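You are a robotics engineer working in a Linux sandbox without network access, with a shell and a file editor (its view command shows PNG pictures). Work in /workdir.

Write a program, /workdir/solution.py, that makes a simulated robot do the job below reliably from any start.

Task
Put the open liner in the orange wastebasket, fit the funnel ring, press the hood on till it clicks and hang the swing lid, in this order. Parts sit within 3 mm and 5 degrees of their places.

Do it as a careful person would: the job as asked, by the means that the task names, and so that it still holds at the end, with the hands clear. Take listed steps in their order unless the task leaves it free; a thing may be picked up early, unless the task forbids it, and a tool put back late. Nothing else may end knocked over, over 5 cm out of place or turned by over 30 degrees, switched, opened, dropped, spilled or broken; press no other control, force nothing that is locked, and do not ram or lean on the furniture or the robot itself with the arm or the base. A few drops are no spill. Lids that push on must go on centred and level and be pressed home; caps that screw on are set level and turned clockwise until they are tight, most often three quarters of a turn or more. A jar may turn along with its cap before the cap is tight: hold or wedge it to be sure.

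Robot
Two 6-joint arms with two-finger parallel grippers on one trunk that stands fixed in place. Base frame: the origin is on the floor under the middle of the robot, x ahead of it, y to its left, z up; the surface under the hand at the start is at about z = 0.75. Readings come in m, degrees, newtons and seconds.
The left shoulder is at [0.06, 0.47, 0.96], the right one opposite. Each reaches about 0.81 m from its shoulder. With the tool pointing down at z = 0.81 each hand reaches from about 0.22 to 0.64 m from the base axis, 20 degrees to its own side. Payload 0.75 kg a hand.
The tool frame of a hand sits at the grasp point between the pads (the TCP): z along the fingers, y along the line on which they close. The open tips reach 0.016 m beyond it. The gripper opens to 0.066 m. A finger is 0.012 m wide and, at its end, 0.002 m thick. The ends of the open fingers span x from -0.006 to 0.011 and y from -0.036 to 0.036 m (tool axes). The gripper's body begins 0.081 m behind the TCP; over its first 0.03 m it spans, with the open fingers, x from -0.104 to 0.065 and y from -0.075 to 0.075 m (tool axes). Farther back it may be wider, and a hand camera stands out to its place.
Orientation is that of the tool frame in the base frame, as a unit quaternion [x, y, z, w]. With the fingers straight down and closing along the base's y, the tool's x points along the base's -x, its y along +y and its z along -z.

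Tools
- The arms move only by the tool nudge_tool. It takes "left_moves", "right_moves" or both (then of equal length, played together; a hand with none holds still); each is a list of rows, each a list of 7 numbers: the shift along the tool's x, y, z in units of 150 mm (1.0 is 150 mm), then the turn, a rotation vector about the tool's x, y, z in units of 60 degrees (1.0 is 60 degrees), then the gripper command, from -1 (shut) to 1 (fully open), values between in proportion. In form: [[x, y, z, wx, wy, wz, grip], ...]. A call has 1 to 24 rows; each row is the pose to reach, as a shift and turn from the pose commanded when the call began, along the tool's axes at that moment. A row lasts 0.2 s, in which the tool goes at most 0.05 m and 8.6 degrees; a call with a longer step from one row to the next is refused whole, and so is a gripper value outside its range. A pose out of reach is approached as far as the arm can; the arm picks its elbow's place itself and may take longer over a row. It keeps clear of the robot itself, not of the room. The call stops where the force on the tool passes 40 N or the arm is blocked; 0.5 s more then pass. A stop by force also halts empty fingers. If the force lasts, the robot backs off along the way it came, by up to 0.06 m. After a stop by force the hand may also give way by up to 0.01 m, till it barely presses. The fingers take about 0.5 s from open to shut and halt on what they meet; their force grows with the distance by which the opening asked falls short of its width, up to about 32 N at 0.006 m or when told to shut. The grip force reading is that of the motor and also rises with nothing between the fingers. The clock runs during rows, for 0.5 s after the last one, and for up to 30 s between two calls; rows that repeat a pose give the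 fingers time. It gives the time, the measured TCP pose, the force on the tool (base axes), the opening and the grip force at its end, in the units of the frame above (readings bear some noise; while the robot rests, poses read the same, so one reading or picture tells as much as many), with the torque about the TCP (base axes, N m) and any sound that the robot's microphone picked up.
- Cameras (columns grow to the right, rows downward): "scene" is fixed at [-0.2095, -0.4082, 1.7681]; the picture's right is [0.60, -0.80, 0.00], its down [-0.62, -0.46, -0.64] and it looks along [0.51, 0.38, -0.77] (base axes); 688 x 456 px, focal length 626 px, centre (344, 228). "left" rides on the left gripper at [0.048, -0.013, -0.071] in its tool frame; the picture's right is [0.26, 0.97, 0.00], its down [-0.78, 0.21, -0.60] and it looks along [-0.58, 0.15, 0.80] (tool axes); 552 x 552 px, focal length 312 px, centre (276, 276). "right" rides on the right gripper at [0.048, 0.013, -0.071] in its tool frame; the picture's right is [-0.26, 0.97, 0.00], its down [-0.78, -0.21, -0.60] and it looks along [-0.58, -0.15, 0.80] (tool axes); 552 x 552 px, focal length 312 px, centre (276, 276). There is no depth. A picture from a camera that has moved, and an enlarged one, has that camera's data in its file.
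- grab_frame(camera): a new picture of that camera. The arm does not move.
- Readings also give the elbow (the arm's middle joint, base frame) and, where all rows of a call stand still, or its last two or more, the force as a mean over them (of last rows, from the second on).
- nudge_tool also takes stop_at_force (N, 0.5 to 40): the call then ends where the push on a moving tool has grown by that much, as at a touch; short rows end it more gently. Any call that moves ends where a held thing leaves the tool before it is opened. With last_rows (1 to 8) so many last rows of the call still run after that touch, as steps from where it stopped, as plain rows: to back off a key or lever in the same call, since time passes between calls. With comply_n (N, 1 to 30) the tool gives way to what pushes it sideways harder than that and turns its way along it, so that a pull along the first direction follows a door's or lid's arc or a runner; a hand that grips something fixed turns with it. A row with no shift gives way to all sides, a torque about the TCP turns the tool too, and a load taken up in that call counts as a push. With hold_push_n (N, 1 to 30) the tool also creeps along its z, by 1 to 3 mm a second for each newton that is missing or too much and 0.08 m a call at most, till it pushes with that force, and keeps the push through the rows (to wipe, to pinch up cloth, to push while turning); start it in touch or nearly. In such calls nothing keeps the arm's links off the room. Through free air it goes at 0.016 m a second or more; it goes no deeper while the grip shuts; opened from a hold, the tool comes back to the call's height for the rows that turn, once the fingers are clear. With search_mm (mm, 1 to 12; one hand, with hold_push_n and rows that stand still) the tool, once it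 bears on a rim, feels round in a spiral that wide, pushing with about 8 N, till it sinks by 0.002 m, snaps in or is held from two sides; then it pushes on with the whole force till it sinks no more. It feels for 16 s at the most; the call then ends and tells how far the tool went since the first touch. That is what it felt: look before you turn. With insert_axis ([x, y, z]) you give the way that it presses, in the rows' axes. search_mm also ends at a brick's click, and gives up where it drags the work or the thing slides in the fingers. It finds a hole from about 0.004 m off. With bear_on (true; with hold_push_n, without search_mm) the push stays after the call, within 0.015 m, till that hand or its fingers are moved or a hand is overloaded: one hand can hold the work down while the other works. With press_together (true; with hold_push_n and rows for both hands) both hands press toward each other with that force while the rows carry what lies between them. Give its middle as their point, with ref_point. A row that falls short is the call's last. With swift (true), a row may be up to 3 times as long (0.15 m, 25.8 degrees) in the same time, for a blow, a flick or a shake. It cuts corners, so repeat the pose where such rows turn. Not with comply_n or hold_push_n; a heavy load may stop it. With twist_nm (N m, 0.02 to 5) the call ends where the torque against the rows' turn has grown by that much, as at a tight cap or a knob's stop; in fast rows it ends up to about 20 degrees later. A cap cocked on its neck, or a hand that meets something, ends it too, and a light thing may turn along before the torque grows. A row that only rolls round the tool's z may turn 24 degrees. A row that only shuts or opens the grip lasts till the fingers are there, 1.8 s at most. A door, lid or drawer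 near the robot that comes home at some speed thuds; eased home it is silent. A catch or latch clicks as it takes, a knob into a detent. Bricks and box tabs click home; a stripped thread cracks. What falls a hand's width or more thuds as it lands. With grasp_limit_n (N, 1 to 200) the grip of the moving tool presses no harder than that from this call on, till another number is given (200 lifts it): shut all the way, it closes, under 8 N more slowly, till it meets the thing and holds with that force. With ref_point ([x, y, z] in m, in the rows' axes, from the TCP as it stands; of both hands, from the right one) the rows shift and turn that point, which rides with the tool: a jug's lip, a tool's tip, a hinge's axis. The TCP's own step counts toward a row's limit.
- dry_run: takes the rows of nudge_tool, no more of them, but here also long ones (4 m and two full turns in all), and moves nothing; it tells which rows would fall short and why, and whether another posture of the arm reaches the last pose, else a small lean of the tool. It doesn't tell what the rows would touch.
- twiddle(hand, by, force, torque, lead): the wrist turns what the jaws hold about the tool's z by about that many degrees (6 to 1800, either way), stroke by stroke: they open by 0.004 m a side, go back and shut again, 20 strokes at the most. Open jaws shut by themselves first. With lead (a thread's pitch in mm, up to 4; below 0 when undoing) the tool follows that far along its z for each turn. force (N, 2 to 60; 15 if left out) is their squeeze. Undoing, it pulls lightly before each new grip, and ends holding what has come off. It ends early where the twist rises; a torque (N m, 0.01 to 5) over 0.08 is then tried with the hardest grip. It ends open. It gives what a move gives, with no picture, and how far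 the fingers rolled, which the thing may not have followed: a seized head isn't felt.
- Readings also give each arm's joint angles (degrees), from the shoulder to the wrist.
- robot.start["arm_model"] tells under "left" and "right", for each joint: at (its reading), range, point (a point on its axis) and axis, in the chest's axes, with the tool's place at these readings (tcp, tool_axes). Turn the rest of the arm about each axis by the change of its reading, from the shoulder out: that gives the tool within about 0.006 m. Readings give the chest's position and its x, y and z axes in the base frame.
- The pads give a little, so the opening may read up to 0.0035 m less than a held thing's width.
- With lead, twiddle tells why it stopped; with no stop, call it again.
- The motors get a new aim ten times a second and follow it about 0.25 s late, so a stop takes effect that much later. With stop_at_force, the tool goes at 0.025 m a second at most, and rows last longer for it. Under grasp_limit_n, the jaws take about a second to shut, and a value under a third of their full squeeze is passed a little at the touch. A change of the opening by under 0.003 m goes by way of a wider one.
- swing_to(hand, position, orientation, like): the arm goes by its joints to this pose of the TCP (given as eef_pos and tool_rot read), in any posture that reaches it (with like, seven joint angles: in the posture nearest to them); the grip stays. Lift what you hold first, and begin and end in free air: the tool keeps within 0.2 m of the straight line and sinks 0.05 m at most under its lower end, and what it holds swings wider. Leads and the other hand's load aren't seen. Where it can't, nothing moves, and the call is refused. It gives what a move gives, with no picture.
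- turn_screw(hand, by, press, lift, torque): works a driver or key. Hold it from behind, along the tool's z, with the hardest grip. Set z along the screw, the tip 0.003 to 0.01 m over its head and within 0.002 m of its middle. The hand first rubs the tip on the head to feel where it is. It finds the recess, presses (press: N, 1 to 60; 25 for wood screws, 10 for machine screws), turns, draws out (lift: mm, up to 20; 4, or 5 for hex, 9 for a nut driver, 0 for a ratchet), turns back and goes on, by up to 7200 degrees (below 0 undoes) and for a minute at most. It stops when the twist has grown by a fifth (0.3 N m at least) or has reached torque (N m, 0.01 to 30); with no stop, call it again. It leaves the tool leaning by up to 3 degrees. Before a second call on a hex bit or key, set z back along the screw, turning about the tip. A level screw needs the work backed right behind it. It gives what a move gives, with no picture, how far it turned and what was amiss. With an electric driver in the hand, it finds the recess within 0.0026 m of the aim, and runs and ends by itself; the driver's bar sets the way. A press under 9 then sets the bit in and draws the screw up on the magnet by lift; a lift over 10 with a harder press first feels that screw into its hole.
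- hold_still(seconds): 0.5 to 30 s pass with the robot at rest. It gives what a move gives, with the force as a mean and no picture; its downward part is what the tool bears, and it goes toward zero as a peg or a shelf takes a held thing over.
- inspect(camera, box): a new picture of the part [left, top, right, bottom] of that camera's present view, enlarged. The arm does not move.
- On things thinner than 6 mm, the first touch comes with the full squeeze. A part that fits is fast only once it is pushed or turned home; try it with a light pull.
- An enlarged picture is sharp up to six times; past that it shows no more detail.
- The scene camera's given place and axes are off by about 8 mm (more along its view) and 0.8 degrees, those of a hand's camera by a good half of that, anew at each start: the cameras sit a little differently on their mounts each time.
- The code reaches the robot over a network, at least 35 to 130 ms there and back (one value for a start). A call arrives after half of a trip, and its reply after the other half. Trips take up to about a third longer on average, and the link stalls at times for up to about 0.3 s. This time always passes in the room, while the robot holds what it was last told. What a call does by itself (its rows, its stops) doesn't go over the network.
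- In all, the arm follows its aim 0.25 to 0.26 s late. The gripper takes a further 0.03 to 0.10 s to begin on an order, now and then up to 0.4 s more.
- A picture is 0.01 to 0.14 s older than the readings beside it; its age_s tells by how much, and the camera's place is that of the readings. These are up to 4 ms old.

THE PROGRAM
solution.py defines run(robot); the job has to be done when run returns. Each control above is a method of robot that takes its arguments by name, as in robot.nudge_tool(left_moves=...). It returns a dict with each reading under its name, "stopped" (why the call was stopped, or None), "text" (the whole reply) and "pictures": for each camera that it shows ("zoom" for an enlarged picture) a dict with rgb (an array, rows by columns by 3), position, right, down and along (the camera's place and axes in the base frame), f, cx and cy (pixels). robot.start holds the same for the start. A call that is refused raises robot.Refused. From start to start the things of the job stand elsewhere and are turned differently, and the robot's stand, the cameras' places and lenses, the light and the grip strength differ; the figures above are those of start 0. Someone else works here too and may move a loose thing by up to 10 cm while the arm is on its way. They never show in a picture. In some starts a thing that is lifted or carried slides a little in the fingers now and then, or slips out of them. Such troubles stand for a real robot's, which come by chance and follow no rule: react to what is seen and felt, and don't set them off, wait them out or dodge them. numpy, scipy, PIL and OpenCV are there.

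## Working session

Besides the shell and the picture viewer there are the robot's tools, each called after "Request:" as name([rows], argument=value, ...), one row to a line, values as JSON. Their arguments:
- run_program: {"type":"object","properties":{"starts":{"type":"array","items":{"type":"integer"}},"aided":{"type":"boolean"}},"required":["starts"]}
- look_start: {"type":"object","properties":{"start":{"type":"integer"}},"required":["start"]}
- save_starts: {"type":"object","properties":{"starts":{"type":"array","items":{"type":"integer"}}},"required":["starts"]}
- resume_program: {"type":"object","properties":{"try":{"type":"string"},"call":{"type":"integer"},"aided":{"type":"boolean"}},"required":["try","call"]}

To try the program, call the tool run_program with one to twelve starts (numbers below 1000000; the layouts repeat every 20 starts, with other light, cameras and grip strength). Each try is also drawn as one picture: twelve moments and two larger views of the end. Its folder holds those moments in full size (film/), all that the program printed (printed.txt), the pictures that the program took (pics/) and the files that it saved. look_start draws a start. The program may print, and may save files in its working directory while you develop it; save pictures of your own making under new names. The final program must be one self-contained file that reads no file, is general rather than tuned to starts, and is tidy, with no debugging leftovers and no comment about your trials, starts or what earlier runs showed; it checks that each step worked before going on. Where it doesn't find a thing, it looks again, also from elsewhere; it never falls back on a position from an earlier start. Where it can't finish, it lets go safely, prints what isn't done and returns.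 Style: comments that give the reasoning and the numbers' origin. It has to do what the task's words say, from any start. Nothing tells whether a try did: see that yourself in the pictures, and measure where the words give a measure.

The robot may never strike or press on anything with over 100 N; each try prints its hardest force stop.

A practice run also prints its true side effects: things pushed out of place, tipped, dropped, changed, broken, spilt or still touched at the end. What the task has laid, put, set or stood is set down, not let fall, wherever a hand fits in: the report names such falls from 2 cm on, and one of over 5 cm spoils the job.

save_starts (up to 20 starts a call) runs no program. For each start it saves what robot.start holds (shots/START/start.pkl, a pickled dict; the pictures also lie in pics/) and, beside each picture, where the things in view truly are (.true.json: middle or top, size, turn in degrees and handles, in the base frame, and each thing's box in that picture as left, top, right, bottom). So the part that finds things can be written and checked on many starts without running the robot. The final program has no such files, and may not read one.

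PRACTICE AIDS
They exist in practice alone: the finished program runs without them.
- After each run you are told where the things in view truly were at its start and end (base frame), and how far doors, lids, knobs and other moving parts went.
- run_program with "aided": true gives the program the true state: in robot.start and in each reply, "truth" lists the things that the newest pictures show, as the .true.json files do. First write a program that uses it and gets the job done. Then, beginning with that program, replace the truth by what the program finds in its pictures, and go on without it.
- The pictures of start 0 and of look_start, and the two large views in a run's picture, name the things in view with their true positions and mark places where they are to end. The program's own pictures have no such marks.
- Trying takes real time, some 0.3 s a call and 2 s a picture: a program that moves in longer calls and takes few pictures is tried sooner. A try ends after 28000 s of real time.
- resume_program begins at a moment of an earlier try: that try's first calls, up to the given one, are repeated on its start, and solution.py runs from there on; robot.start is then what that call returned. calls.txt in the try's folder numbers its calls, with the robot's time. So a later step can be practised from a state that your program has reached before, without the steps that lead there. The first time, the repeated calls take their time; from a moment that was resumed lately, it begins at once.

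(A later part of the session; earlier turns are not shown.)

```bash
cd /workdir && cat src/f_job.py
```

```text
# ---------------------------------------------------------------- the job

ORDER = (LINER, RING, HOOD, LID)
# How far a seated part may seem off, along (mm) and about (degrees) x, y and z. The liner has play,
# and gets the task's 3 mm less the measuring's error. The ring has to lie flat on the rim, and the
# hood's skirt centres it. Hood and lid are either home, or one end is up by 8 mm or more.
SEATED = {LINER: (1.5, 1.5, 4, 3, 3, 2.3), RING: (2.4, 2.4, 8, 1.6, 1.6, 2),
          HOOD: (7, 7, 8, 3, 2.5, 4), LID: (5, 5, 5, 6, 2.5, 3)}
# The demand sideways eases with each push, since what then still seems off is the measuring's error.
EASING = (1, 1, 1.15, 1.3, 1.5, 4)
PROUD = {RING: 7 * MM, HOOD: 8.5 * MM, LID: 5 * MM}  # a held part that stays higher has caught on an edge
TRIES = 8
CLOSELY = (2 * MM,) * 3 + (0.7 * DEG,) * 3
LYING = (8 * MM, 8 * MM, 3 * MM, 1 * DEG, 1 * DEG, 4 * DEG)
ROUGHLY = (5 * MM,) * 3 + (3 * DEG,) * 3
RETURNED = (1 * MM,) * 3 + (0.2 * DEG,) * 3  # a camera that has come back to a post
ON_TOOL = (0.3 * MM,) * 3 + (0.1 * DEG,) * 3  # a camera in the frame of its own hand
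UNTOUCHED = (0.5 * MM, 0.5 * MM, 0.2 * MM, 0.1 * DEG, 0.1 * DEG, 0.2 * DEG)
NUDGED = (3 * MM, 3 * MM, 0.3 * MM, 0.3 * DEG, 0.3 * DEG, 1.5 * DEG)
ON_FLOOR = (8 * MM, 8 * MM, 0.3 * MM, 0.3 * DEG, 0.3 * DEG, 3 * DEG)
NEAR_SEARCH = (11, 7, 5, 3, 2.5)


class Job:
    def __init__(self, robot):
        self.rig = Rig(robot)
        self.stack = BASKET  # the basket with all that is fitted to it, as one shape
        self.fitted = {}  # shape -> pose in the basket's frame
        self.loose = None  # that pose of the present part, once it has been let go on the basket
        self.plan = None  # of the part that is in a hand
        self.in_hand = None  # that part's pose in the tool frame
        self.skew = None  # how far that hand's camera was last found off its reckoned pose
        self.trail = []  # joint angles by which it was carried
        self.pushed = []  # the walls at which it has been pushed since it was let go
        self.short = np.zeros(4)  # by how much the pushes at each wall have fallen short
        self.observer = None  # the hand that watches the basket
        self.posts = []  # its tool pose at each post, the present one first, and its readings' correction
        self.basket = None  # the basket's pose as it sees it

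    # ------------------------------------------------------------ finding

    def survey(self):
        """Looks for the basket and all parts, from enough places to calibrate both arms as well."""
        rig = self.rig
        for hand, shapes in ((rig.left, [BASKET, LINER, LID]), (rig.right, [BASKET, RING, HOOD])):
            rig.search(hand, shapes, looks=3)
        # Only a thing that both hands have seen ties their errors together, so each takes a close look at the basket.
        for hand in rig.hands * (BASKET.name in rig.spot_of):
            with contextlib.suppress(Trouble):
                hand.visit(plan_overhead(hand, rig.place(BASKET)))
                rig.relocate(hand, BASKET, rig.picture(hand))
            hand.park()
        rig.leeway = (3 * CALIBRATED[0], 3 * CALIBRATED[5])

    def find(self, shape):
        """Searches the whole table with one hand, then the other; tells whether the shape is there."""
        rig = self.rig
        side = rig.place(shape)[1, 3] if shape.name in rig.spot_of else 0
        return any(not rig.search(hand, [shape]) for hand in sorted(rig.hands, key=lambda hand: -hand.side * side))

    def whole(self, shape):
        """The basket with all that is on it."""
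        if self.loose is None:
            return self.stack
        both = self.stack.joined(shape, self.loose)
        both.slack = 1.3 * MM  # the part's pose is known no better
        return both

    def desk(self, shape):
        """What is around when this part is moved."""
        rig = self.rig
        places = {other: rig.place(other) for other in (self.stack, *ORDER) if other.name in rig.spot_of}
        return Desk([entry for entry in places.items() if entry[0] not in (shape, *self.fitted)],
                    [places[other][:2, 3] for other in (shape, *self.fitted) if other in places],
                    np.mean([frame[:2, 3] for frame in places.values()], 0),
                    min(apply(frame, other.points)[:, 0].min() for other, frame in places.items()))

    def choose_posts(self, plan):
        """Finds the free hand two posts from which its camera sees the part go in, since one view
        tells depth poorly."""
        rig, hand, shape = self.rig, plan.hand, plan.shape
        observer, basket = rig.other(hand), rig.place(BASKET)
        hover = raised(plan.goal, TRAVEL[shape]) if shape is LINER else shift(z=0.02) @ plan.goal
        way = [plan.source, *carry_path(plan), plan.goal]
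        tools = [frame @ plan.grip for frame in way] + [plan.source @ plan.grip @ LOOK_BACK]
        poses = [hand.linkage.angles(tool) for tool in tools] + hand.drawn_back(tools[-1])
        busy = np.concatenate([arm_points(hand, angles) for angles in poses]
                              + [apply(frame, shape.points[::20]) for frame in way])
        # The liner is tall and its slant shows best from the side; the rest is seen from above.
        height, elevations = (0.18, (25, 35)) if shape is LINER else (0.16, (35, 55))
        scene = ([Body(hover, FIXED, shape), Body(basket, FIXED, self.stack)], apply(basket, (0, 0, height)),
                 elevations, busy, [apply(hover @ plan.grip, gripper_surface(0.005))])
        first = plan_view(observer, *scene, (hover @ plan.grip @ hand.mount)[:3, 3])
        if first is None:
            raise Trouble("there is no place from which to watch the basket")
        second = plan_view(observer, *scene, (first @ observer.mount)[:3, 3], observer.linkage.angles(first))
        hand.park()
        self.observer, self.basket, observer.opening = observer, basket, FULL_OPENING
        self.posts = [(view, None) for view in (first, second) if view is not None]

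    def rounds(self):
        """Takes the observer to each post in turn, and yields the post once the arm is at rest."""
        for number, post in enumerate(self.posts):
            if number:
                self.observer.go(post[0])
            elif np.linalg.norm((post[0] - self.observer.tool())[:3, 3]) > 0.03:
                self.observer.visit(post[0])
            self.rig.rest()
            yield post
        self.posts.reverse()

    def fix_posts(self, shape):
        """Has the observer fix its own pose by the basket from each post, while nothing is in the way."""
        rig, observer, fixed = self.rig, self.observer, []
        for view, _ in self.rounds():
            picture = rig.picture(observer, apply(self.basket, (0, 0, 0.11)))
            seen = rig.relocate(observer, self.whole(shape), picture)
            fixed.insert(0, (view, inverse(seen) @ picture.camera.pose @ inverse(observer.as_read() @ observer.mount)))
            print("  post", (apply(inverse(self.basket), (view @ observer.mount)[:3, 3]) / MM).round())  #D
        self.basket = rig.place(BASKET)
        self.posts = [(view, self.basket @ correction) for view, correction in fixed]

    # ------------------------------------------------------------ fetching

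    def pick(self, plan):
        """Grips the part, looking again on the way down and just before the fingers close."""
        rig, hand, shape, source = self.rig, plan.hand, plan.shape, plan.source
        play = 16 if shape is RING else 24  # under the ring's flange there is little room for a finger
        hand.opening = min(FULL_OPENING, (plan.pinch.thickness + play) * MM)
        hand.visit(source @ plan.grip @ LOOK_BACK)
        if self.loose is None and shape is not LINER:  # too little of the liner shows to learn from
            source = same_way(rig.relocate(hand, shape, rig.picture(hand)), source)
        else:
            source = self.confirm(hand, shape, source)
        hand.glide(source @ plan.grip @ shift(z=-0.035))
        for attempt in range(3):
            found = self.confirm(hand, shape, source)
            if attempt and np.linalg.norm(offset(found @ plan.grip, hand.tool())[:3]) < 2 * MM + shape.slack:
                break
            source = found
            if not attempt:  # the last of the arm's lag is taken out before the fingers reach the part
                hand.land(source @ plan.grip @ shift(z=-0.022))
            hand.land(source @ plan.grip)
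        print("  landed", fmt(offset(found @ plan.grip, hand.tool())))  #D
        self.plan, self.in_hand, self.skew, self.trail = plan._replace(source=found), inverse(plan.grip), np.eye(4), []
        hand.grip(0)
        print("  width", hand.width(), rig.reading[hand.name + "_grasp_force"])  #D
        self.check_grip()
        if self.loose is None:
            hand.glide(shift(z=0.04) @ hand.tool(), 0.25)
        else:
            hand.follow(shift(z=0.024) @ hand.tool(), 0.2)
        hand.glide(raised(found, TRAVEL[shape]) @ plan.grip)
        self.check_grip()

    def confirm(self, hand, shape, frame):
        """Checks in a new picture that a part still lies near frame; returns the pose refined."""
        picture, fits = self.rig.picture(hand), []
        picture.camera.doubt = np.array(ON_TOOL)
        body, within = (shape, np.eye(4)) if self.loose is None else (self.whole(shape), self.loose)
        for doubt, reaches in ((CLOSELY, NEAR_SEARCH), (LYING, WIDE_SEARCH)):
            part = Body(frame @ inverse(within), doubt, body)
            fit([picture], [part], reaches)
            fits.append((*picture.support(part), part.pose @ within))
            print("  confirm %.2f/%d" % fits[-1][:2], fmt(offset(frame, fits[-1][2])))  #D
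            if fits[-1][0] > 0.8:
                break
        support, count, found = max(fits, key=lambda entry: entry[0])
        if support > 0.6 and count > 25:
            return found
        # Too little may show to tell, and a glossy wall of the liner can look as grey as the table.
        if count > 25 and not (shape is LINER and fits[0][0] > 0.45):
            raise Trouble(f"the {shape.name} is not where it was")
        return frame

    def holding(self):
        """Whether the pinch holds; the pads give, so the opening reads a little under the thickness."""
        thickness = self.plan.pinch.thickness * MM
        return max(0.5 * MM, thickness - 4.3 * MM) < self.plan.hand.width() < thickness + 4 * MM

    def check_grip(self):
        if not self.holding():
            self.plan.hand.caution += 1
            raise Trouble(f"the {self.plan.shape.name} is not firmly in the fingers")

    def carry(self):
        """Takes the held part to over its goal."""
        plan = self.plan
        self.trail = [plan.hand.angles_for(frame @ plan.grip) for frame in carry_path(plan)]
        plan.hand.move(self.trail, 0.6)
        self.check_grip()

    def set_down(self, frame):
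        """Lowers the held part and lets it go."""
        plan = self.plan
        plan.hand.glide(shift(z=0.02) @ frame @ plan.grip, 0.3)
        plan.hand.follow(frame @ plan.grip)
        self.release()

    def release(self):
        """Opens the fingers by no more than there is room for, and takes the hand away."""
        shape, hand = self.plan.shape, self.plan.hand
        tool, width, self.plan = hand.tool(), hand.width(), None
        if shape is RING:
            # Drawn out, the slanted fingers would hook the funnel and drag it along. So they open
            # step by step, while the hand rises by a little more than the lower one sinks.
            for step in range(1, 7):
                hand.grip(width + step * 7 * MM)
                hand.follow(shift(z=step * (3.5 * abs(tool[2, 1]) + 1) * MM) @ tool)
            way = np.array([0, 0, 1])
        else:
            hand.grip(width + (2.5 if shape is LINER and self.loose is not None else 12) * MM)
            # They leave as straight up as their pads allow, since moving along the wall would drag the part.
            way = unit((0, 0, 1) - tool[:3, 1] * tool[2, 1])
        hand.follow(shift(*0.024 * way) @ hand.tool())
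        hand.glide(shift(*0.015 * way) @ hand.tool(), 0.2)
        hand.opening = min(hand.opening + 0.01, FULL_OPENING)
        hand.park()

    def put_back(self):
        """After a mishap: a part that is still held goes back whence it came, and both hands get clear."""
        plan = self.plan
        if plan and plan.hand.width() > 0.4 * MM:
            hand = plan.hand
            if self.trail:
                hand.glide(raised(hand.tool(), hand.linkage.tool(self.trail[-1] + hand.error)[2, 3]), 0.25)
                nearest = np.abs(self.trail - hand.read()).max(1).argmin()
                hand.move(self.trail[nearest::-1], 0.6)
            self.set_down(plan.source)
            if plan.source[2, 3] < TABLE + 2 * MM:
                self.loose = None
        elif plan:
            plan.hand.grip(0.02)
            self.plan = None
        with contextlib.suppress(Trouble):  # the right hand may be in its way
            self.rig.left.retreat()
        self.rig.right.retreat()
        self.rig.left.retreat()

    # ------------------------------------------------------------ fitting

    def measure(self, shape, starts, basket_doubt, doubt=ROUGHLY):
        """Fits a part, from the best of several first guesses, and the basket to new pictures.

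        The observer has seen the basket uncovered from its posts, so its views are the reference.
        """
        rig, observer, pictures = self.rig, self.observer, []
        middle = apply(starts[0], (0, 0, shape.size[2] / 2)) * 0.6 + apply(self.basket, (0, 0, 0.1)) * 0.4
        for _, correction in self.rounds():
            pictures.append(rig.picture(observer, middle, 0.125 + 0.4 * max(0, middle[2] - 0.9)))
            if correction is not None:
                pictures[-1].camera = Body(correction @ observer.as_read() @ observer.mount, RETURNED)
        watching = list(pictures)
        if self.plan and shape is not LINER:  # the liner fills the view of the hand that holds it
            pictures.append(rig.picture(self.plan.hand))
            pictures[-1].camera.pose = pictures[-1].camera.pose @ self.skew
        cameras, fits = [picture.camera.pose for picture in pictures], []
        for start in starts:
            for picture, camera in zip(pictures, cameras):
                picture.camera.pose = camera
            bodies = part, stack = Body(start, doubt, shape), Body(self.basket, basket_doubt, self.stack)
            fit(pictures, bodies)
            fits.append((agreement(watching, part, bodies), agreement(watching, stack, bodies),
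                         part.pose, stack.pose, pictures[-1].camera.pose))
            notes = (notes if len(fits) > 1 else []) + [(sum(fits[-1][:2]), len(fits), " ".join("%.2f/%d" % p.support(b, bodies) for p in pictures for b in bodies), "cam", fmt(offset(cameras[-1], pictures[-1].camera.pose)), "basket", fmt(offset(self.basket, stack.pose)))]  #D
< truncated lines 268-335 >
...iss", fmt(miss))  #D
            # The demand eases from try to try, since the joints' friction sets a limit.
            if np.abs(miss / np.repeat([2.5 * MM, 1.5 * DEG], 3)).max() < 1 + attempt / 4:
                return tools
            hand.land(tools[0])
        raise Trouble(f"the {self.plan.shape.name} cannot be lined up")

    def proud(self):
        """Measures by how much the held part's highest point stands above the end of its way in."""
        shape, held = self.plan.shape, self.measure_held(NUDGED)
        miss = inverse(self.tools_in()[0][2]) @ held
        print("  went in", fmt(offset(np.eye(4), miss)), "highest %.1f" % ((apply(miss, shape.points) - shape.points)[:, 2].max() / MM), self.rig.reading[self.plan.hand.name + "_contact_force"])  #D
        return (apply(miss, shape.points) - shape.points)[:, 2].max()

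    def insert(self):
        """Puts the held part in its seat; backs out and tries again if it has caught on an edge."""
        plan, hand, shape = self.plan, self.plan.hand, self.plan.shape
        if shape is RING:  # a first guess of its droop, which ends when the funnel lies on the outer finger
            outward = unit((plan.grip @ TIP)[:3, 3] * (plan.pinch.closing == 0, plan.pinch.closing == 90, 0))
            droop = np.cross(outward, (0, 0, 1)) * (54 - plan.pinch.slant) * DEG
            self.in_hand = self.in_hand @ about(apply(plan.grip @ TIP, (0, 0, -0.013)), droop)
        for attempt in range(3):
            tools = self.line_up(NUDGED if attempt else UNTOUCHED)
            if shape is LINER:  # it has 9 mm to spare at the rim
                hand.land(tools[1], 0.25)
                self.check_grip()
                return
            hand.follow(tools[1])
            hand.follow(tools[2])
            grip = self.in_hand
            if shape is RING:
                self.in_hand = inverse(hand.tool()) @ self.tools_in()[0][2]
            proud = self.proud()
            if shape is LID and PROUD[LID] <= proud < 10 * MM:  # a pin rests on the slope beside its notch
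                hand.follow(self.tools_in()[1][2])
                proud = self.proud()
            if proud < PROUD[shape]:
                return
            hand.follow(shift(z=0.01) @ tools[0], 0.2)
            self.in_hand = grip
        raise Trouble(f"the {shape.name} does not go in")

    def liner_from_above(self, hand):
        """The liner's pose in the basket's frame, as this hand sees it."""
        self.rig.other(hand).park()
        self.observer, self.posts, hand.opening = hand, [(plan_overhead(hand, self.basket), None)], FULL_OPENING
        frame = self.measure(LINER_FLOOR, [seated(LINER, self.basket)], NUDGED, ON_FLOOR)
        print("  above", hand.name, fmt(offset(seated(LINER, self.basket), frame)))  #D
        return inverse(self.basket) @ same_way(frame, self.basket)

    def inspect(self, shape):
        """Measures how the part sits on the basket."""
        seat = seated(shape, self.basket)
        self.rig.rest(1)
        if shape is LINER:  # one camera errs by up to 1.5 mm, so both are asked
            first, second = (self.liner_from_above(hand) for hand in (self.observer, self.rig.other(self.observer)))
            self.loose = moved(first, offset(first, second) / 2)
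        else:
            starts = [seat] + [seat @ shift(z=4 * MM) @ about((0, 0, shape.size[2] / 2), (x * 6 * DEG, y * 6 * DEG, 0))
                               for x, y in ((1, 0), (-1, 0), (0, 1), (0, -1))]
            frame = self.measure(shape, starts, NUDGED)
            self.loose = inverse(self.basket) @ same_way(frame, self.basket)
        self.rig.new_spot(BASKET, self.basket)
        print("  sits", fmt(offset(seated(shape, np.eye(4)), self.loose)))  #D
        self.rig.rest(); tru(self.rig.reading, shape)  #D

    def sits(self, shape):
        """Whether the part is in its seat."""
        if self.loose is None:
            return False
        middle = shift(z=shape.size[2] / 2)
        miss = offset(seated(shape, np.eye(4)) @ middle, self.loose @ middle) / np.repeat([MM, DEG], 3)
        miss[[0, 1, 5]] /= EASING[len(self.pushed)]
        return (np.abs(miss) < SEATED[shape]).all()

    def next_push(self, shape):
        """The wall at which to push, by how much, and how far from the wall's middle.

        The ring is pushed inward where its flange juts out, the liner outward where it stands off.
        A push that has not helped is not repeated while another wall calls for one.
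        """
        options = []
        for quarter in range(4):
            wall, (length, width) = spin(z=quarter * np.pi / 2), np.roll(shape.size[:2], quarter)
            edge = inverse(wall) @ self.loose @ wall
            _, ends, heights = apply(edge, [(side * 0.6 * length, width, shape.size[2]) for side in (1, -1)]).T
            # An edge that is up is perched on the rim. A turned part is pushed where it is off more.
            perched = max(0, heights.min() - apply(edge, (0, 0, shape.size[2]))[2])
            ends = (ends - width) * (1 if shape is RING else -1) + perched / 2
            along = 0.6 * length * (ends[0] - ends[1]) / np.abs(ends).sum()
            rank = (ends.max() < 1.8 * MM, self.pushed.count(quarter), -ends.max())
            options.append((rank, quarter, ends.max(), along))
        return min(options)[1:]

    def can_nudge(self, shape):
        """Whether the part is the liner or the ring and lies off the middle, but by no more than a push can mend."""
        if shape not in (LINER, RING) or self.loose is None or len(self.pushed) + 1 == len(EASING):
            return False
        miss = offset(seated(shape, np.eye(4)), self.loose)
        return not self.sits(shape) and np.hypot(*miss[:2]) < 0.025 and np.linalg.norm(miss[3:]) < 12 * DEG

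    def centre(self, shape):
        """Pushes the liner or the ring to the middle, and measures again."""
        rig = self.rig
        quarter, distance, along = self.next_push(shape)
        self.pushed.append(quarter)
        choice = plan_nudge(rig.hands, shape, self.basket, quarter, along)
        if choice is None:
            return
        hand, tool, opening = choice
        print("== nudge", hand.name, quarter, "%.1f" % (distance / MM), fmt(offset(on_rim(self.basket, quarter), tool @ TIP @ DOWN)), rig.reading["time_s"])  #D
        rig.other(hand).park()
        outward, frame = on_rim(self.basket, quarter)[:3, 1], self.basket @ self.loose
        aside = shift(*outward * (distance + 7 * MM if shape is RING else 0))
        hand.opening = min(opening + 26 * MM, FULL_OPENING)
        hand.visit(shift(z=0.05 if shape is RING else 0.08) @ aside @ tool)
        tool = self.confirm(hand, shape, frame) @ inverse(frame) @ tool
        if shape is RING:
            # The rim stops the pad and so serves as a gauge: the pad is sent 2.5 mm too far, for the
            # arm's errors, and the light basket gives way. It wipes down at the end, which levels a
            # ring whose far corner has dropped behind the rim.
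            home = shift(*outward * -2.5 * MM) @ tool
            hand.land(shift(z=6 * MM) @ aside @ tool)
            hand.follow(shift(z=6 * MM) @ home)
            hand.follow(home)
            rig.rest(); tru(rig.reading, shape)  #D
            hand.follow(shift(*outward * 5 * MM) @ tool)
        else:
            # The fingers straddle liner and rim, and close in small steps so as not to flick it.
            tool = shift(*outward * self.short[quarter]) @ tool
            hand.land(tool, 0.3)
            for play in (16, 12, 8, 4, 0):
                hand.grip(opening + play * MM)
            rig.rest(); print("  gauge", hand.width(), rig.reading[hand.name + "_grasp_force"]); tru(rig.reading, shape)  #D
            hand.grip(opening + 26 * MM)
            hand.follow(shift(z=0.045) @ tool, 0.3)
        hand.glide(shift(z=0.035) @ hand.tool(), 0.3)
        hand.park()
        self.inspect(shape)
        self.short[quarter] -= np.clip(0.8 * (spin(z=-quarter * np.pi / 2) @ self.loose)[1, 3], -3 * MM, 3 * MM)

    def press(self):
        """Presses the hood down with both hands, harder step by step, till it is heard to click."""
        rig = self.rig
        frame = rig.place(BASKET) @ self.loose
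        tools = plan_press(rig.hands, seated(HOOD, rig.place(BASKET)))
        if tools is None:
            raise Trouble("the hands cannot both reach the hood")
        print("  press", *(fmt(offset(seated(HOOD, rig.place(BASKET)), tool @ TIP @ DOWN)) for tool in tools))  #D
        for hand in rig.hands:
            hand.park()
        for number, hand in enumerate(rig.hands):
            hand.opening = 0
            hand.visit(shift(z=0.028) @ tools[number])
            with contextlib.suppress(Trouble):  # the other hand may hide too much
                tools[number] = shift(*(self.confirm(hand, HOOD, frame) - frame)[:2, 3]) @ tools[number]
            hand.land(shift(z=0.01) @ tools[number])
        goals = {hand: hand.angles_for(tool) + hand.bias for hand, tool in zip(rig.hands, tools)}
        rig.snapped = False
        # A command that is off by a multiple of the sag makes the soft joints push straight down,
        # and as hard with either hand.
        for push in np.arange(0, 4, 0.25):
            rig.send({hand: np.linspace(hand.aim, goal + push * hand.sag(goal), 4)[1:] for hand, goal in goals.items()})
            print("  push", push, *(rig.reading[h.name + "_contact_force"] for h in rig.hands), *(((h.tool() - t)[:3, 3] / MM).round(1) for h, t in zip(rig.hands, tools))); tru(rig.reading, HOOD)  #D
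            if rig.snapped:
                break
        rig.send({hand: np.linspace(hand.aim, hand.angles_for(shift(z=0.028) @ tool), 8)[1:]
                  for hand, tool in zip(rig.hands, tools)})
        for hand in rig.hands:
            hand.park()
        if not rig.snapped:
            raise Trouble("the hood does not click")

    # ------------------------------------------------------------ the whole

    def choose(self, shape):
        """The plan that brings the part to its seat, after moving it to within the other hand's reach if need be."""
        rig, basket = self.rig, self.rig.place(BASKET)
        seat = seated(shape, basket)
        if self.loose is not None:
            route = [plan_transfer(rig.hands, shape, basket @ self.loose, seat, self.desk(shape))]
        else:
            route = plan_route(rig.hands, shape, rig.place(shape), seat, self.desk(shape))
        print("==", shape.name, [desc(plan) for plan in route], rig.reading["time_s"])  #D
        if len(route) > 1:
            rig.other(route[0].hand).park()
            self.pick(route[0])
            self.carry()
            self.set_down(route[0].goal)
            rig.new_spot(shape, route[0].goal)
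            if not self.find(shape):
                raise Trouble(f"the {shape.name} is not where it was put")
            route = [plan_transfer(rig.hands, shape, rig.place(shape), seat, self.desk(shape))]
        if not route or route[0] is None:
            for hand in rig.hands:
                hand.reserve -= 7 * DEG
            raise Trouble(f"neither hand can take the {shape.name} to its seat")
        return route[0]

    def mount(self, shape):
        """Takes the part from the table, or from where it sits askew, and puts it in its seat."""
        plan = self.choose(shape)
        self.choose_posts(plan)
        self.fix_posts(shape)
        self.pick(plan)
        self.carry()
        self.loose = seated(shape, np.eye(4))
        self.insert()
        self.release()
        self.pushed, self.short = [], np.zeros(4)
        self.inspect(shape)

    def on_table(self, shape):
        """Looks for the part on the table, and for the basket."""
        self.loose = None
        return self.find(shape) and self.find(self.stack)

    def on_basket(self, shape):
        """Looks for the basket, and for the part on it."""
        rig, self.loose = self.rig, seated(shape, np.eye(4))
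        if not self.find(self.whole(shape)) and not self.find(self.stack) and BASKET.name not in rig.spot_of:
            return False
        seat = seated(shape, rig.place(BASKET))
        plan = plan_transfer(rig.hands, shape, seat, seat, self.desk(shape))
        if plan is None:
            raise Trouble("the basket is out of reach")
        self.choose_posts(plan)
        try:
            self.inspect(shape)
        except Trouble:
            return False
        return True

    def take_stock(self, shape):
        """Finds the basket and the part anew, looking for it first where it most likely is."""
        self.put_back()
        places = (self.on_table, self.on_basket)[::1 if self.loose is None else -1]
        if not any(look(shape) for look in places):
            raise Trouble(f"the {shape.name} or the basket is not to be seen")

    def add_to_stack(self, shape):
        """Takes a seated part as done. It lies level; hood and lid also settle into the middle, more
        exactly than the pictures can tell."""
        place = seated(shape, np.eye(4))
        if shape in (LINER, RING):
            place = place @ shift(*self.loose[:2, 3]) @ spin(z=heading(self.loose))
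        if shape is LINER and np.hypot(*place[:2, 3]) > 3 * MM:
            print(f"The liner stays {np.hypot(*place[:2, 3]) / MM:.0f} mm off the middle.")
        self.fitted[shape], self.loose, self.pushed = place, None, []
        self.stack = self.stack.joined(shape, place, shape is not LINER)

    def complete(self, shape):
        """Fits one part; after a mishap it takes stock and tries again."""
        unsure = shape.name not in self.rig.spot_of or BASKET.name not in self.rig.spot_of
        for _ in range(TRIES):
            try:
                if unsure:
                    self.take_stock(shape)
                unsure = False
                if not self.sits(shape) and not self.can_nudge(shape):
                    self.mount(shape)
                while self.can_nudge(shape):
                    self.centre(shape)
                if self.sits(shape):
                    if shape is HOOD:
                        self.press()
                    self.add_to_stack(shape)
                    return
                print(f"The {shape.name} sits askew; once more.")
            except Trouble as trouble:
                print(f"Trouble: {trouble}.")
                unsure = True
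        raise Trouble(f"the {shape.name} is not in place after {TRIES} tries")


def run(robot):
    job = Job(robot)
    try:
        job.survey()
        for shape in ORDER:
            job.complete(shape)
    except Trouble as trouble:
        print(f"Giving up: {trouble}.")
    try:
        job.put_back()
    except Trouble as trouble:
        print(f"The hands are not parked: {trouble}.")
    missing = [shape.name for shape in ORDER if shape not in job.fitted]
    print("Not done: " + ", ".join(missing) if missing else "Done.")
```

```bash
cd /workdir && cat src/e_plan.py
```

```text
# ---------------------------------------------------------------- how the parts go in

CORNERS = np.array(list(itertools.product((1, -1), repeat=2)))


def tipped(pivot, rise_x, rise_y):
    """A tilt about a low point (mm) that makes a part rise by these angles (degrees) along x and y."""
    return about(np.multiply(pivot, MM), np.array([rise_y, -rise_x, 0]) * DEG)


def way_in(shape, side, droop=0):
    """The poses, relative to its seat, through which a part goes in; it is lined up at the first.

    The arms are good to about 2 mm, the hood's and the lid's fits to 1.5 and 1.1 mm. So these
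    go in tilted: the low end dips in with room to spare and slides up to its wall, which leaves
    the whole play for the high end. Should it slide too far, the light basket gives way.
    `side` has the signs (x, y) of the low end; `droop` is the angle by which the ring hangs.
    """
    x, y = side
    if shape is LINER:
        # Leaning away from the outer finger, it leaves that 8 mm more room at the basket's rim.
        low = tipped((58 * x, 44.3 * y, 0), -3 * x, -3 * y)
        steps = [((0, 0, height), low) for height in (160, 6)]
    elif shape is RING:
        # The far edge is set on the rim; the near one follows till the finger under it nears the rim.
        low, last = (tipped((75 * x, 62.5 * y, 22.5), -x * angle, -y * angle) for angle in (droop, 6.5 if y else 5.5))
        steps = [((x, y, 9), low), ((x / 2, y / 2, -1), low), ((x / 2, y / 2, -1), last)]
    elif shape is HOOD:
        # The skirt is 15.5 mm deep, and the tilt lifts the next corners by 10.5 mm.
        low = tipped((76.5 * x, 64 * y, 0), -4 * x, -4.8 * y)
        steps = [((10 * x, 10 * y, 22), low), ((-2 * x, -2 * y, 6), low), ((-2 * x, -2 * y, 5), np.eye(4))]
    else:
        # The lid's ends meet the gables from 15 mm over the seat on; the tilt lifts one end by 12 mm.
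        low = tipped((58.2 * x, 0, 22), -6 * x, 0)
        steps = [((-8 * x, 0, 21), low), ((1.8 * x, 0, 5), low), ((1.2 * x, 0, 1), np.eye(4))]
    return [shift(*np.multiply(step, MM)) @ tilt for step, tilt in steps]


# ---------------------------------------------------------------- choosing grips and views

# Heights of the parts' feet in the finished basket: its floor is 4 mm thick, the ring's 2.5 mm
# flange lies on the 150 mm rim, the hood's plate on the flange, and the pins in the notches.
SEAT = {LINER: 4 * MM, RING: 127.5 * MM, HOOD: 137 * MM, LID: 156.8 * MM}
# Heights of the feet on the way: 3 cm over what is to be crossed; the ring droops by up to 5 cm.
TRAVEL = {LINER: 0.935, RING: 0.975, HOOD: 0.94, LID: 0.965}
LOOK_BACK = shift(z=-0.11)  # from here the hand's camera shows the whole part that it is about to grip

# Points that the gripper passes on its way from there.
SWEPT = np.concatenate([BULK + LOOK_BACK[:3, 3] * share for share in np.linspace(0, 1, 5)])

# A pinch: where the fingers' end goes (mm, part frame), the heading along which they close, their
# slant from the vertical, the thickness between them (mm), and a cost for being less firm.
Pinch = collections.namedtuple("Pinch", "point closing slant thickness cost")
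# A plan: `grip` is the tool in the part's frame, `turn` the part's turn from source to goal, or
# None if it cannot stay upright on the way.
Plan = collections.namedtuple("Plan", "hand shape pinch grip source goal turn cost")
# What is on the desk: the other things (shape and pose), the spots that parts have left free, and
# the middle (x, y) and the front (x) of the row in which they all stood.
Desk = collections.namedtuple("Desk", "things spots middle front")


def seated(shape, basket):
    """The part's pose in the finished basket."""
    return basket @ shift(z=SEAT[shape])


def pinches(shape, lean):
    """The ways to pinch a part. The hand may lean along the pinched wall, since the pads stay flat."""
    if shape is LINER:
        # Pinched in the middle of a wall, the liner bends and hangs 20 degrees askew; next to a corner
        # it hangs nearly straight. A hand that leans over the corner has to stay farther from it.
        for side in (1, -1):
            gap = 14 + 22 * max(0, np.tan(side * lean))
            cost = (gap - 14) / 3 + abs(lean) / (6 * DEG)  # a leaning finger also meets the basket's rim sooner
            yield Pinch((side * (60.8 - gap), 46.8, 121), 90, 0, 1.5, cost)
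            yield Pinch((60.1, -side * (47.5 - gap), 121), 0, 0, 1.5, cost + 1)
    elif shape is RING:
        # The slope leaves upright fingers only 3 mm of the flange. Slanted ones get deep enough
        # for the outer one to prop up the funnel, once the ring has drooped by 12 to 30 degrees.
        # The more it droops, the sooner it slides off that finger.
        for (slant, depth), along in itertools.product(((40, 16), (35, 13.5), (30, 11)), (0, -20, 20)):
            inward, z = depth * np.sin(slant * DEG), 23.75 - depth * np.cos(slant * DEG)
            cost = (40 - slant) ** 2 / 11 + abs(along) / 8
            yield Pinch((along, 58.1 - inward, z), 90, slant, 7, cost)
            yield Pinch((70.6 - inward, along, z), 0, slant, 7, cost + 0.5)
    elif shape is HOOD:
        yield Pinch((61.7, 0, 30), 0, 0, 4.9, 0)  # a gable
    else:
        yield Pinch((0, 0, 32.5), 90, 0, 5.4, 0)  # the tab, across
        yield Pinch((0, 0, 33), 0, 0, 43.2, 2)  # and along


def grips(shape):
    """Pinches, their tool poses in the part's frame and their leans."""
    for lean, half, flip in itertools.product(np.arange(-56, 57, 8) * DEG, (0, np.pi), (0, np.pi)):
        for pinch in pinches(shape, lean):
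            wall = spin(z=half) @ shift(*np.multiply(pinch.point, MM)) @ spin(z=(pinch.closing - 90) * DEG)
            fingers = wall @ spin(x=-pinch.slant * DEG) @ spin(y=lean) @ spin(z=flip) @ DOWN
            yield pinch, fingers @ inverse(TIP), abs(lean)


def raised(frame, height):
    """The pose with its origin at this height."""
    return shift(z=height - frame[2, 3]) @ frame


def carry_path(plan):
    """Poses of a part on its way from over its source to over its goal."""
    start, end = (raised(frame, TRAVEL[plan.shape]) for frame in (plan.source, plan.goal))
    if plan.turn is None:  # the joints take the shortest way, and the part is lifted by as much as it dips
        ends = [plan.hand.angles_for(frame @ plan.grip) + plan.hand.error for frame in (start, end)]
        frames = [plan.hand.linkage.tool(angles) @ inverse(plan.grip) for angles in np.linspace(*ends, 13)]
        return [shift(z=start[2, 3] - apply(frame, plan.shape.points)[:, 2].min()) @ frame for frame in frames]
    # It turns late, away from the clutter.
    turn = plan.turn + (heading(end) - heading(start) - plan.turn + np.pi) % (2 * np.pi) - np.pi
    return [shift(*(end - start)[:3, 3] * share) @ about(start[:3, 3], (0, 0, turn * share ** 1.5)) @ start
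            for share in np.linspace(0, 1, 13)]


def solve_path(hand, tools):
    """Joint angles along tool poses, or None if the arm cannot follow them without a jump."""
    path = []
    for tool in tools:
        path.append(hand.linkage.solve(tool))
        if path[-1] is None or np.abs(path[-1] - path[-2:][0]).max() > 60 * DEG:
            return None


def within_reach(hand, tool):
    """Whether the elbow stays bent enough to leave some reach for lining a part up."""
    angles = hand.linkage.solve(tool)
    return angles is not None and angles[2] > hand.linkage.crank + hand.reserve


def over_rim(tool, opening):
    """How high the fingers' backs pass over the basket's rim; the tool pose is in the basket's frame."""
    backs = [(np.linspace(*FINGER_EDGES[0], 30) + (0, opening / 2, 0)) * (x, y, 1) for x in (-0.5, 1) for y in (-1, 1)]
    backs = apply(tool, np.concatenate(backs))
    return backs[(np.abs(backs[:, :2]) > (71.8 * MM, 59.3 * MM)).any(1), 2].min(initial=1) - BASKET.size[2]


def hanging(shape, grip):
    """Points of a held part that jut out beyond where it stands: the liner's foot swings out under the fingers."""
    outward = grip[:3, 1] * np.sign(grip[:3, 1] @ grip[:3, 3])
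    return shape.points[::12] + 0.035 * outward if shape is LINER else np.zeros((0, 3))


def crowding(frame, pinch, grip, obstacles, load):
    """Cost of gripping or releasing a part at frame, for the nearness of hand and load to the table and other parts."""
    tool = frame @ grip
    tips = apply(tool @ TIP, [(0, side * (pinch.thickness / 2 + 20) * MM, 0) for side in (-1, 1)])
    around = np.r_[tips, apply(tool, SWEPT), apply(frame, load)]
    room = min([apply(tool, BULK)[:, 2].min() - TABLE] + [
        other.clearance(place, around) for other, place in obstacles if 0.05 < np.hypot(*(place - frame)[:2, 3]) < 0.4])
    return max(0, 0.03 - room) / 0.007 if room > 8 * MM else np.inf


def trespass(tools, middle):
    """Cost of these tool poses for how deep the hand gets into the zones where the desk's clutter is.

    They are counted from the middle of the row of parts, with 5 cm to spare: a leaflet leans at the
    desk's left end, a tall divider stands at the right end, cups stand behind, and bottles farther back.
    """
    x, y, z = (np.concatenate([apply(tool, BULK) for tool in tools]) - (*middle, TABLE)).T
    zones = ((x + 0.025 - 0.37 * z, y - 0.32, 0.26 - z), (x - 0.11, -y - 0.44, 0.36 - z),
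             (x - 0.19, y + 0.02, 0.15 - z), (x - 0.31, 0.31 - z))
    return (max(np.min(zone, 0).max(initial=0) for zone in zones) / 0.015) ** 3


def awkwardness(hand, tool, lean, path):
    """Cost of a leaning hand, of an arm that is nearly stretched, and of a camera that does not look down."""
    stretch, grazing = max(0, 55 * DEG - path[:, 2].min()), max(0, (tool @ hand.mount)[2, 2] + 0.65)
    return (lean / (22 * DEG)) ** 2 + stretch / (8 * DEG) + 12 * grazing


def plan_transfer(hands, shape, source, target, desk):
    """Chooses hand, grip and turn for taking a part from source to target; None if there is no way."""
    options, height = [], TRAVEL[shape]
    # The hood's way in starts well aside, toward any corner; each that is out of reach costs.
    sways = [way_in(HOOD, side)[0] for side in CORNERS if shape is HOOD]
    for hand, (pinch, grip, lean) in itertools.product(hands, grips(shape)):
        pick = source @ grip
        ends = solve_path(hand, [pick @ LOOK_BACK, pick, raised(source, height) @ grip])
        for half in (0, np.pi) * (ends is not None):
            goal = target @ spin(z=half)
            tools = [raised(goal, height) @ grip, goal @ grip]
            over = solve_path(hand, tools)
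            if over is None or not all(within_reach(hand, tool) for tool in tools):
                continue
            cost = (pinch.cost * hand.caution + awkwardness(hand, pick, lean, np.r_[ends, over])
                    + 3 * sum(not within_reach(hand, goal @ sway @ grip) for sway in sways)
                    + crowding(source, pinch, grip, desk.things, np.zeros((0, 3)))
                    + crowding(goal, pinch, grip, desk.things, hanging(shape, grip)))
            turn = (heading(goal) - heading(source) + np.pi) % (2 * np.pi) - np.pi
            for way in (turn, turn - np.copysign(2 * np.pi, turn), None) if cost < np.inf else ():
                detour = 5 if way is None else abs(way) / (150 * DEG)
                options.append(Plan(hand, shape, pinch, grip, source, goal, way, cost + detour))
    best = None
    for plan in sorted(options, key=lambda plan: plan.cost):
        if best and best.cost < plan.cost:
            break
        hand, look = plan.hand, source @ plan.grip @ LOOK_BACK
        tools = [frame @ plan.grip for frame in (source, *carry_path(plan), plan.goal)]
        approach = [look, *map(hand.linkage.tool, hand.drawn_back(look))]
        cost = plan.cost + hand.caution * trespass(approach + tools, desk.middle)
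        if (not best or cost < best.cost) and solve_path(hand, tools) is not None:
            best = plan._replace(cost=cost)
    return best


def plan_route(hands, shape, source, seat, desk):
    """The direct transfer to the seat or, if that is much more awkward, one by way of a free spot.

    Returns the transfers, none if there is no way.
    """
    direct = plan_transfer(hands, shape, source, seat, desk)
    best = (direct.cost, [direct]) if direct else (np.inf, [])
    regrip = 8  # what a second grip costs
    for (x, y), yaw, aside in itertools.product(desk.spots, np.arange(0, 180, 20) * DEG, (0, -0.04, 0.025, 0.05)):
        halt = shift(x, y + aside * np.sign(y - seat[1, 3]), TABLE) @ spin(z=yaw)
        halt[0, 3] += min(0, desk.front - apply(halt, shape.points)[:, 0].min())  # as near to the robot as is safe
        rim = apply(halt, shape.points)
        if best[0] < regrip + 3 or min(other.clearance(place, rim) for other, place in desk.things) < 0.02:
            continue
        second = plan_transfer(hands, shape, halt, seat, desk)
        first = second and second.cost + regrip < best[0] and plan_transfer(hands, shape, source, halt, desk)
        if first and first.cost + second.cost + regrip < best[0]:
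            best = (first.cost + second.cost + regrip, [first, second])
    return best[1]


def arm_points(hand, angles):
    """Points on the gripper's hull and along the forearm."""
    frames = hand.linkage.frames(angles)
    return np.concatenate([apply(frames[5], HULL), apply(frames[5], [(0, -0.036, 0.016), (0, 0.036, 0.016)]),
                           np.linspace(frames[2][:3, 3], frames[4][:3, 3], 6)])


def plan_view(hand, bodies, target, elevations, busy, screens, other_eye, start=None):
    """The tool pose from which the hand's camera shows most of the bodies' contours, or None.

    The hand keeps clear of the busy points, also on its way from the joint angles start. Screens
    are triangles that hide things. A view at right angles to that from other_eye is preferred,
    since each camera judges depth poorly.
    """
    options = []
    for azimuth, elevation, distance, up in itertools.product(
            range(0, 360, 15), range(25, 66, 10), (0.28, 0.33, 0.39, 0.46), (1, -1)):
        eye = (shift(*target) @ spin(z=azimuth * DEG) @ spin(y=-elevation * DEG) @ shift(x=distance))[:3, 3]
        tool = hand.looking(eye, target, (0, 0, up))
        angles = hand.linkage.solve(tool)
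        if angles is None or abs(angles[3]) > 100 * DEG:
            continue
        way = [angles] if start is None else np.linspace(angles, start, 5)[:-1]
        points = np.concatenate([arm_points(hand, step) for step in way])
        room = np.linalg.norm(points[:, None] - busy, axis=2).min()
        # Behind the basket stand tall things; in front of it nothing is higher than 0.97 m.
        if points[:, 2].min() < 0.99 or points[points[:, 2] < 1.1, 0].max(initial=0) > target[0] + 0.03 or room < 0.07:
            continue
        square = np.linalg.norm(np.cross(unit(eye - target), unit(other_eye - target)))
        steep = max(0, elevations[0] - elevation, elevation - elevations[1])
        gain = (0.5 if start is None else 2) * square + 5 * min(room, 0.11)
        options.append((gain - 2.5 * distance - 0.1 * abs(angles[3]) - steep / 40, tool))

    def merit(option):
        tool = option[1]
        camera, shares = tool @ hand.mount, []
        hiding = np.concatenate([*screens, apply(tool, gripper_surface(FULL_OPENING))])
        for body in bodies:
            index, contour = body.shape.visible((inverse(body.pose) @ camera)[:3, 3])
            rim = apply(body.pose, body.shape.points[index[contour]][::4])
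            seen = apply(inverse(camera), rim)
            others = [apply(other.pose, other.shape.triangles) for other in bodies if other is not body]
            inside = (np.abs(seen[:, :2]) < 0.8 * seen[:, 2:]).all(1)
            shares.append((inside & ~behind(np.concatenate([hiding, *others]), camera[:3, 3], rim)).mean())
        return option[0] + np.average(np.log(np.add(shares, 0.05)), weights=(2, 1))

    return max(sorted(options, key=lambda option: -option[0])[:25], key=merit, default=(0, None))[1]


def plan_overhead(hand, basket):
    """The tool pose with which the hand's camera looks into the basket most steeply."""
    target = apply(basket, (0, 0, 0.14))
    homeward = np.arctan2(*(hand.linkage.base[:3, 3] - target)[1::-1])
    for elevation, distance, up in itertools.product(range(85, 40, -5), (0.28, 0.22), (1, -1)):
        eye = (shift(*target) @ spin(z=homeward) @ spin(y=-elevation * DEG) @ shift(x=distance))[:3, 3]
        tool = hand.looking(eye, target, (0, 0, up))
        if hand.linkage.solve(tool) is not None:
            return tool
    raise Trouble(f"the {hand.name} camera cannot look into the basket")


def on_rim(basket, quarter):
    """The frame in the middle of the rim's outside at one of the basket's four walls, with y outward."""
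    return basket @ spin(z=quarter * np.pi / 2) @ shift(0, BASKET.size[1 - quarter % 2], BASKET.size[2] - 1.5 * MM)


def plan_nudge(hands, shape, basket, quarter, along):
    """The hand, tool pose and opening with which a push ends, that far along a wall; or None.

    For the ring the outer pad lies on the rim, and the other finger is in the hole. For the liner
    the inner finger's end is 15.5 mm in from the rim's outside: 1.5 mm beyond the centred liner's
    wall, which gives by that much before the liner slides.
    """
    options, wall = [], on_rim(basket, quarter)
    shallower = (0,) if shape is RING else (0, 6 * MM, 12 * MM)
    for hand, lean, step, flip, less in itertools.product(
            hands, np.arange(-48, 49, 8) * DEG, range(-2, 3), (0, np.pi), shallower):
        if shape is RING:
            opening, place, way = FULL_OPENING, along, ((0.02, 0.05), (0.02, 0), (-0.005, 0))
            middle = spin(x=-8 * step * DEG) @ shift(place, -opening / 2, -11 * MM)
        else:
            # Pushed higher up, the liner rocks and does not slide. The finger widens by 17 degrees
            # to either side, and has to stay clear of the next walls.
            opening, depth, way = 36 * MM, (42 * MM, 30 * MM)[quarter % 2] - less, ((0, 0.08), (0, 0))
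            room = LINER.size[quarter % 2] - 12 * MM
            place = np.clip(along, -room - depth * np.tan(lean - 17 * DEG), room - depth * np.tan(lean + 17 * DEG))
            middle = shift(place, -15.5 * MM, -depth - 14 * MM) @ spin(x=(7 - 7 * step) * DEG) @ shift(y=opening / 2)
        tool = wall @ middle @ spin(y=lean) @ spin(z=flip) @ DOWN @ inverse(TIP)
        if BASKET.clearance(basket, apply(tool, UNDERSIDE)) < 11 * MM:
            continue
        path = solve_path(hand, [shift(*out * wall[:3, 1]) @ shift(z=up) @ tool for out, up in way])
        if path is not None:
            jut = max(0, apply(tool, HULL)[:, 0].max() - wall[0, 3] - 0.06)
            cost = (awkwardness(hand, tool, lean, path) + 2 * step ** 2 + 2 * (step > 0)
                    + (abs(place - along) + 3 * less) / 0.008 + jut / 0.02)
            options.append((cost, hand, tool, opening))
    return min(options, key=lambda option: option[0])[1:] if options else None


def plan_press(hands, hood):
    """Tool poses that set both hands' shut fingers on opposite points of the hood's plate, or None.

    The hood clicks only if it goes down level, and its middle is open, so it takes two hands.
    Each keeps 25 mm to its own side of an upright plane through the hood's middle.
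    """
    planes = np.array([(np.sin(angle), np.cos(angle), 0) for angle in np.arange(-60, 61, 15) * DEG])
    options = []
    for x, y in itertools.product((0, -30, 30, -55, 55), (-57, 57)):
        choices = []
        for hand in hands:
            point = apply(hood, np.array([x * hand.side, y * hand.side, 18]) * MM)
            homeward = np.arctan2(*(hand.linkage.base[:3, 3] - point)[1::-1])
            costs, tools = [np.full(len(planes), np.inf)], [None]
            for lean, veer, roll in itertools.product(range(8, 57, 12), (-35, 0, 35), range(0, 360, 30)):
                tool = (shift(*point) @ spin(z=homeward + veer * DEG) @ spin(y=lean * DEG)
                        @ spin(z=roll * DEG) @ DOWN @ inverse(TIP))
                hull = apply(tool, HULL)
                room = (hand.side * (hull - hood[:3, 3]) @ planes.T).min(0)
                # The fingers must not lean over the opening, where the gables are.
                if room.max() < 0.025 or tool[:3, 2] @ hood[:3, 1] * np.sign(y * hand.side) > 0.15:
                    continue
                angles = hand.linkage.solve(tool)
                if angles is not None and hand.linkage.solve(shift(z=0.03) @ tool) is not None:
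                    stretch = max(0, 55 * DEG - angles[2]) / (8 * DEG)
                    jut = max(0, hull[:, 0].max() - hood[0, 3] - 0.08) / 0.02
                    costs.append(np.where(room < 0.025, np.inf, (lean / 25) ** 2 + stretch + jut + abs(x) / 60))
                    tools.append(tool)
            choices.append([(cost.min(), tools[cost.argmin()]) for cost in np.transpose(costs)])
        options += [(left[0] + right[0], [left[1], right[1]]) for left, right in zip(*choices)]
    cost, tools = min(options, key=lambda option: option[0])
    return tools if cost < np.inf else None
```

```bash
cd /workdir && sed -n 262,342p src/f_job.py
```

```text
                picture.camera.pose = camera
            bodies = part, stack = Body(start, doubt, shape), Body(self.basket, basket_doubt, self.stack)
            fit(pictures, bodies)
            fits.append((agreement(watching, part, bodies), agreement(watching, stack, bodies),
                         part.pose, stack.pose, pictures[-1].camera.pose))
            notes = (notes if len(fits) > 1 else []) + [(sum(fits[-1][:2]), len(fits), " ".join("%.2f/%d" % p.support(b, bodies) for p in pictures for b in bodies), "cam", fmt(offset(cameras[-1], pictures[-1].camera.pose)), "basket", fmt(offset(self.basket, stack.pose)))]  #D
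            if any(share > (0.76 if len(fits) < 3 else 0.66) and below > 0.55 for share, below, *_ in fits):
                break
        *shares, frame, basket, camera = max(fits, key=lambda entry: entry[0] + entry[1])
        print("  fit %d of" % len(fits), *max(notes)[1:]); keep(self, shape, pictures, cameras, starts, basket_doubt, frame, basket)  #D
        tint = max(colour_share(picture, Body(frame, FIXED, shape), [Body(basket, FIXED, self.stack)])
                   for picture in watching)
        print("  tint %.2f" % tint)  #D
        # The basket's own rim can pass for a part that is not there, so colour or grip must bear it out.
        present = tint > 0.27 or (self.plan and shares[0] > 0.7)
        if shares[0] < 0.5 or shares[1] < 0.38 or not present:
            raise Trouble(f"the {shape.name} and the basket do not show as they should")
        if len(pictures) > len(watching):
            self.skew = self.skew @ inverse(cameras[-1]) @ camera
        self.basket = basket
        return frame

    def measure_held(self, basket_doubt):
        """As measure, for the part in the hand, which may have swung or slid about the pinch."""
        self.check_grip()
        plan, tool = self.plan, self.plan.hand.tool()
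        pinch, frame = apply(tool @ TIP, (0, 0, -8 * MM)), tool @ self.in_hand
        # It droops about the pinched wall, by giving way, and swings about the closing line, by slipping.
        axis = unit(np.cross((0, 0, 1), tool[:3, 1])) * np.sign(tool[:3, 1] @ (frame[:3, 3] - pinch))
        starts = [about(pinch, axis * droop * DEG) @ frame for droop in (0, 7, -7, 14, 21)]
        starts += [shift(z=-6 * MM) @ start for start in starts[:2]]
        starts += [about(pinch, tool[:3, 1] * swing * DEG) @ frame for swing in (-10, 10, -20, 20)]
        held = self.measure(plan.shape, starts, basket_doubt)
        self.in_hand = inverse(plan.hand.tool()) @ held
        print("  in hand", fmt(offset(inverse(plan.grip), self.in_hand)), "at", fmt(offset(same_way(seated(plan.shape, self.basket), held), held)), plan.hand.width()); tru(self.rig.reading, plan.shape)  #D
        return held

    def tools_in(self):
        """The held part's poses on its way in, and the tool poses that bring it there."""
        plan, shape, tool = self.plan, self.plan.shape, self.plan.hand.tool()
        held = tool @ self.in_hand
        seat = same_way(seated(shape, self.basket), held)
        across = np.array([plan.pinch.closing == 0, plan.pinch.closing == 90])
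        side = np.where((plan.grip @ TIP)[:2, 3] > 0, -1, 1)  # the end away from the fingers
        if shape is HOOD:
            # Its low corner pushes the ring back where that juts out over the rim, reach allowing.
            jut = (inverse(seat) @ self.basket @ self.fitted[RING])[:2, 3]
            side = max(CORNERS, key=lambda corner: (
                within_reach(plan.hand, plan.goal @ way_in(HOOD, corner)[0] @ plan.grip),
                corner @ (jut + 0.7 * MM * side)))
        if shape is LINER:  # let go, it settles about 2 mm toward the pinched corner
            seat = seat @ shift(*2 * MM * side * ~across)
        droop = max(7, np.arcsin(-held[2, :2] @ (side * across)) / DEG)
        frames = [seat @ step for step in way_in(shape, side * across if shape in (LINER, RING) else side, droop)]
        tools = [frame @ inverse(self.in_hand) for frame in frames]
        if shape is RING:
            # Its grip is a hinge, so the hand need not turn as the near edge comes down.
            hinge = np.r_[-side * across * (RING.size[:2] - 4.4 * MM), RING.size[2]]
            tools[2] = shift(*apply(frames[2], hinge) - apply(frames[1], hinge)) @ tools[1]
        if shape is LINER:
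            # It is let go a little short of the floor, since a foot that touches slides away as it rights
            # itself; and, by 15 mm at most, before the outer finger's back meets the rim.
            lift = shift(z=np.clip(5 * MM - over_rim(inverse(self.basket) @ tools[1], 4.5 * MM), 0, 9 * MM))
            frames[1], tools[1] = lift @ frames[1], lift @ tools[1]
        return frames, tools

    def line_up(self, basket_doubt):
        """Measures and corrects the held part till it is at the start of its way in; returns the tool poses."""
        hand = self.plan.hand
        for attempt in range(5):
            held = self.measure_held(basket_doubt if attempt == 0 else UNTOUCHED)
            frames, tools = self.tools_in()
            miss = offset(frames[0], held)
            print("  miss", fmt(miss))  #D
            # The demand eases from try to try, since the joints' friction sets a limit.
            if np.abs(miss / np.repeat([2.5 * MM, 1.5 * DEG], 3)).max() < 1 + attempt / 4:
                return tools
            hand.land(tools[0])
        raise Trouble(f"the {self.plan.shape.name} cannot be lined up")

    def proud(self):
```

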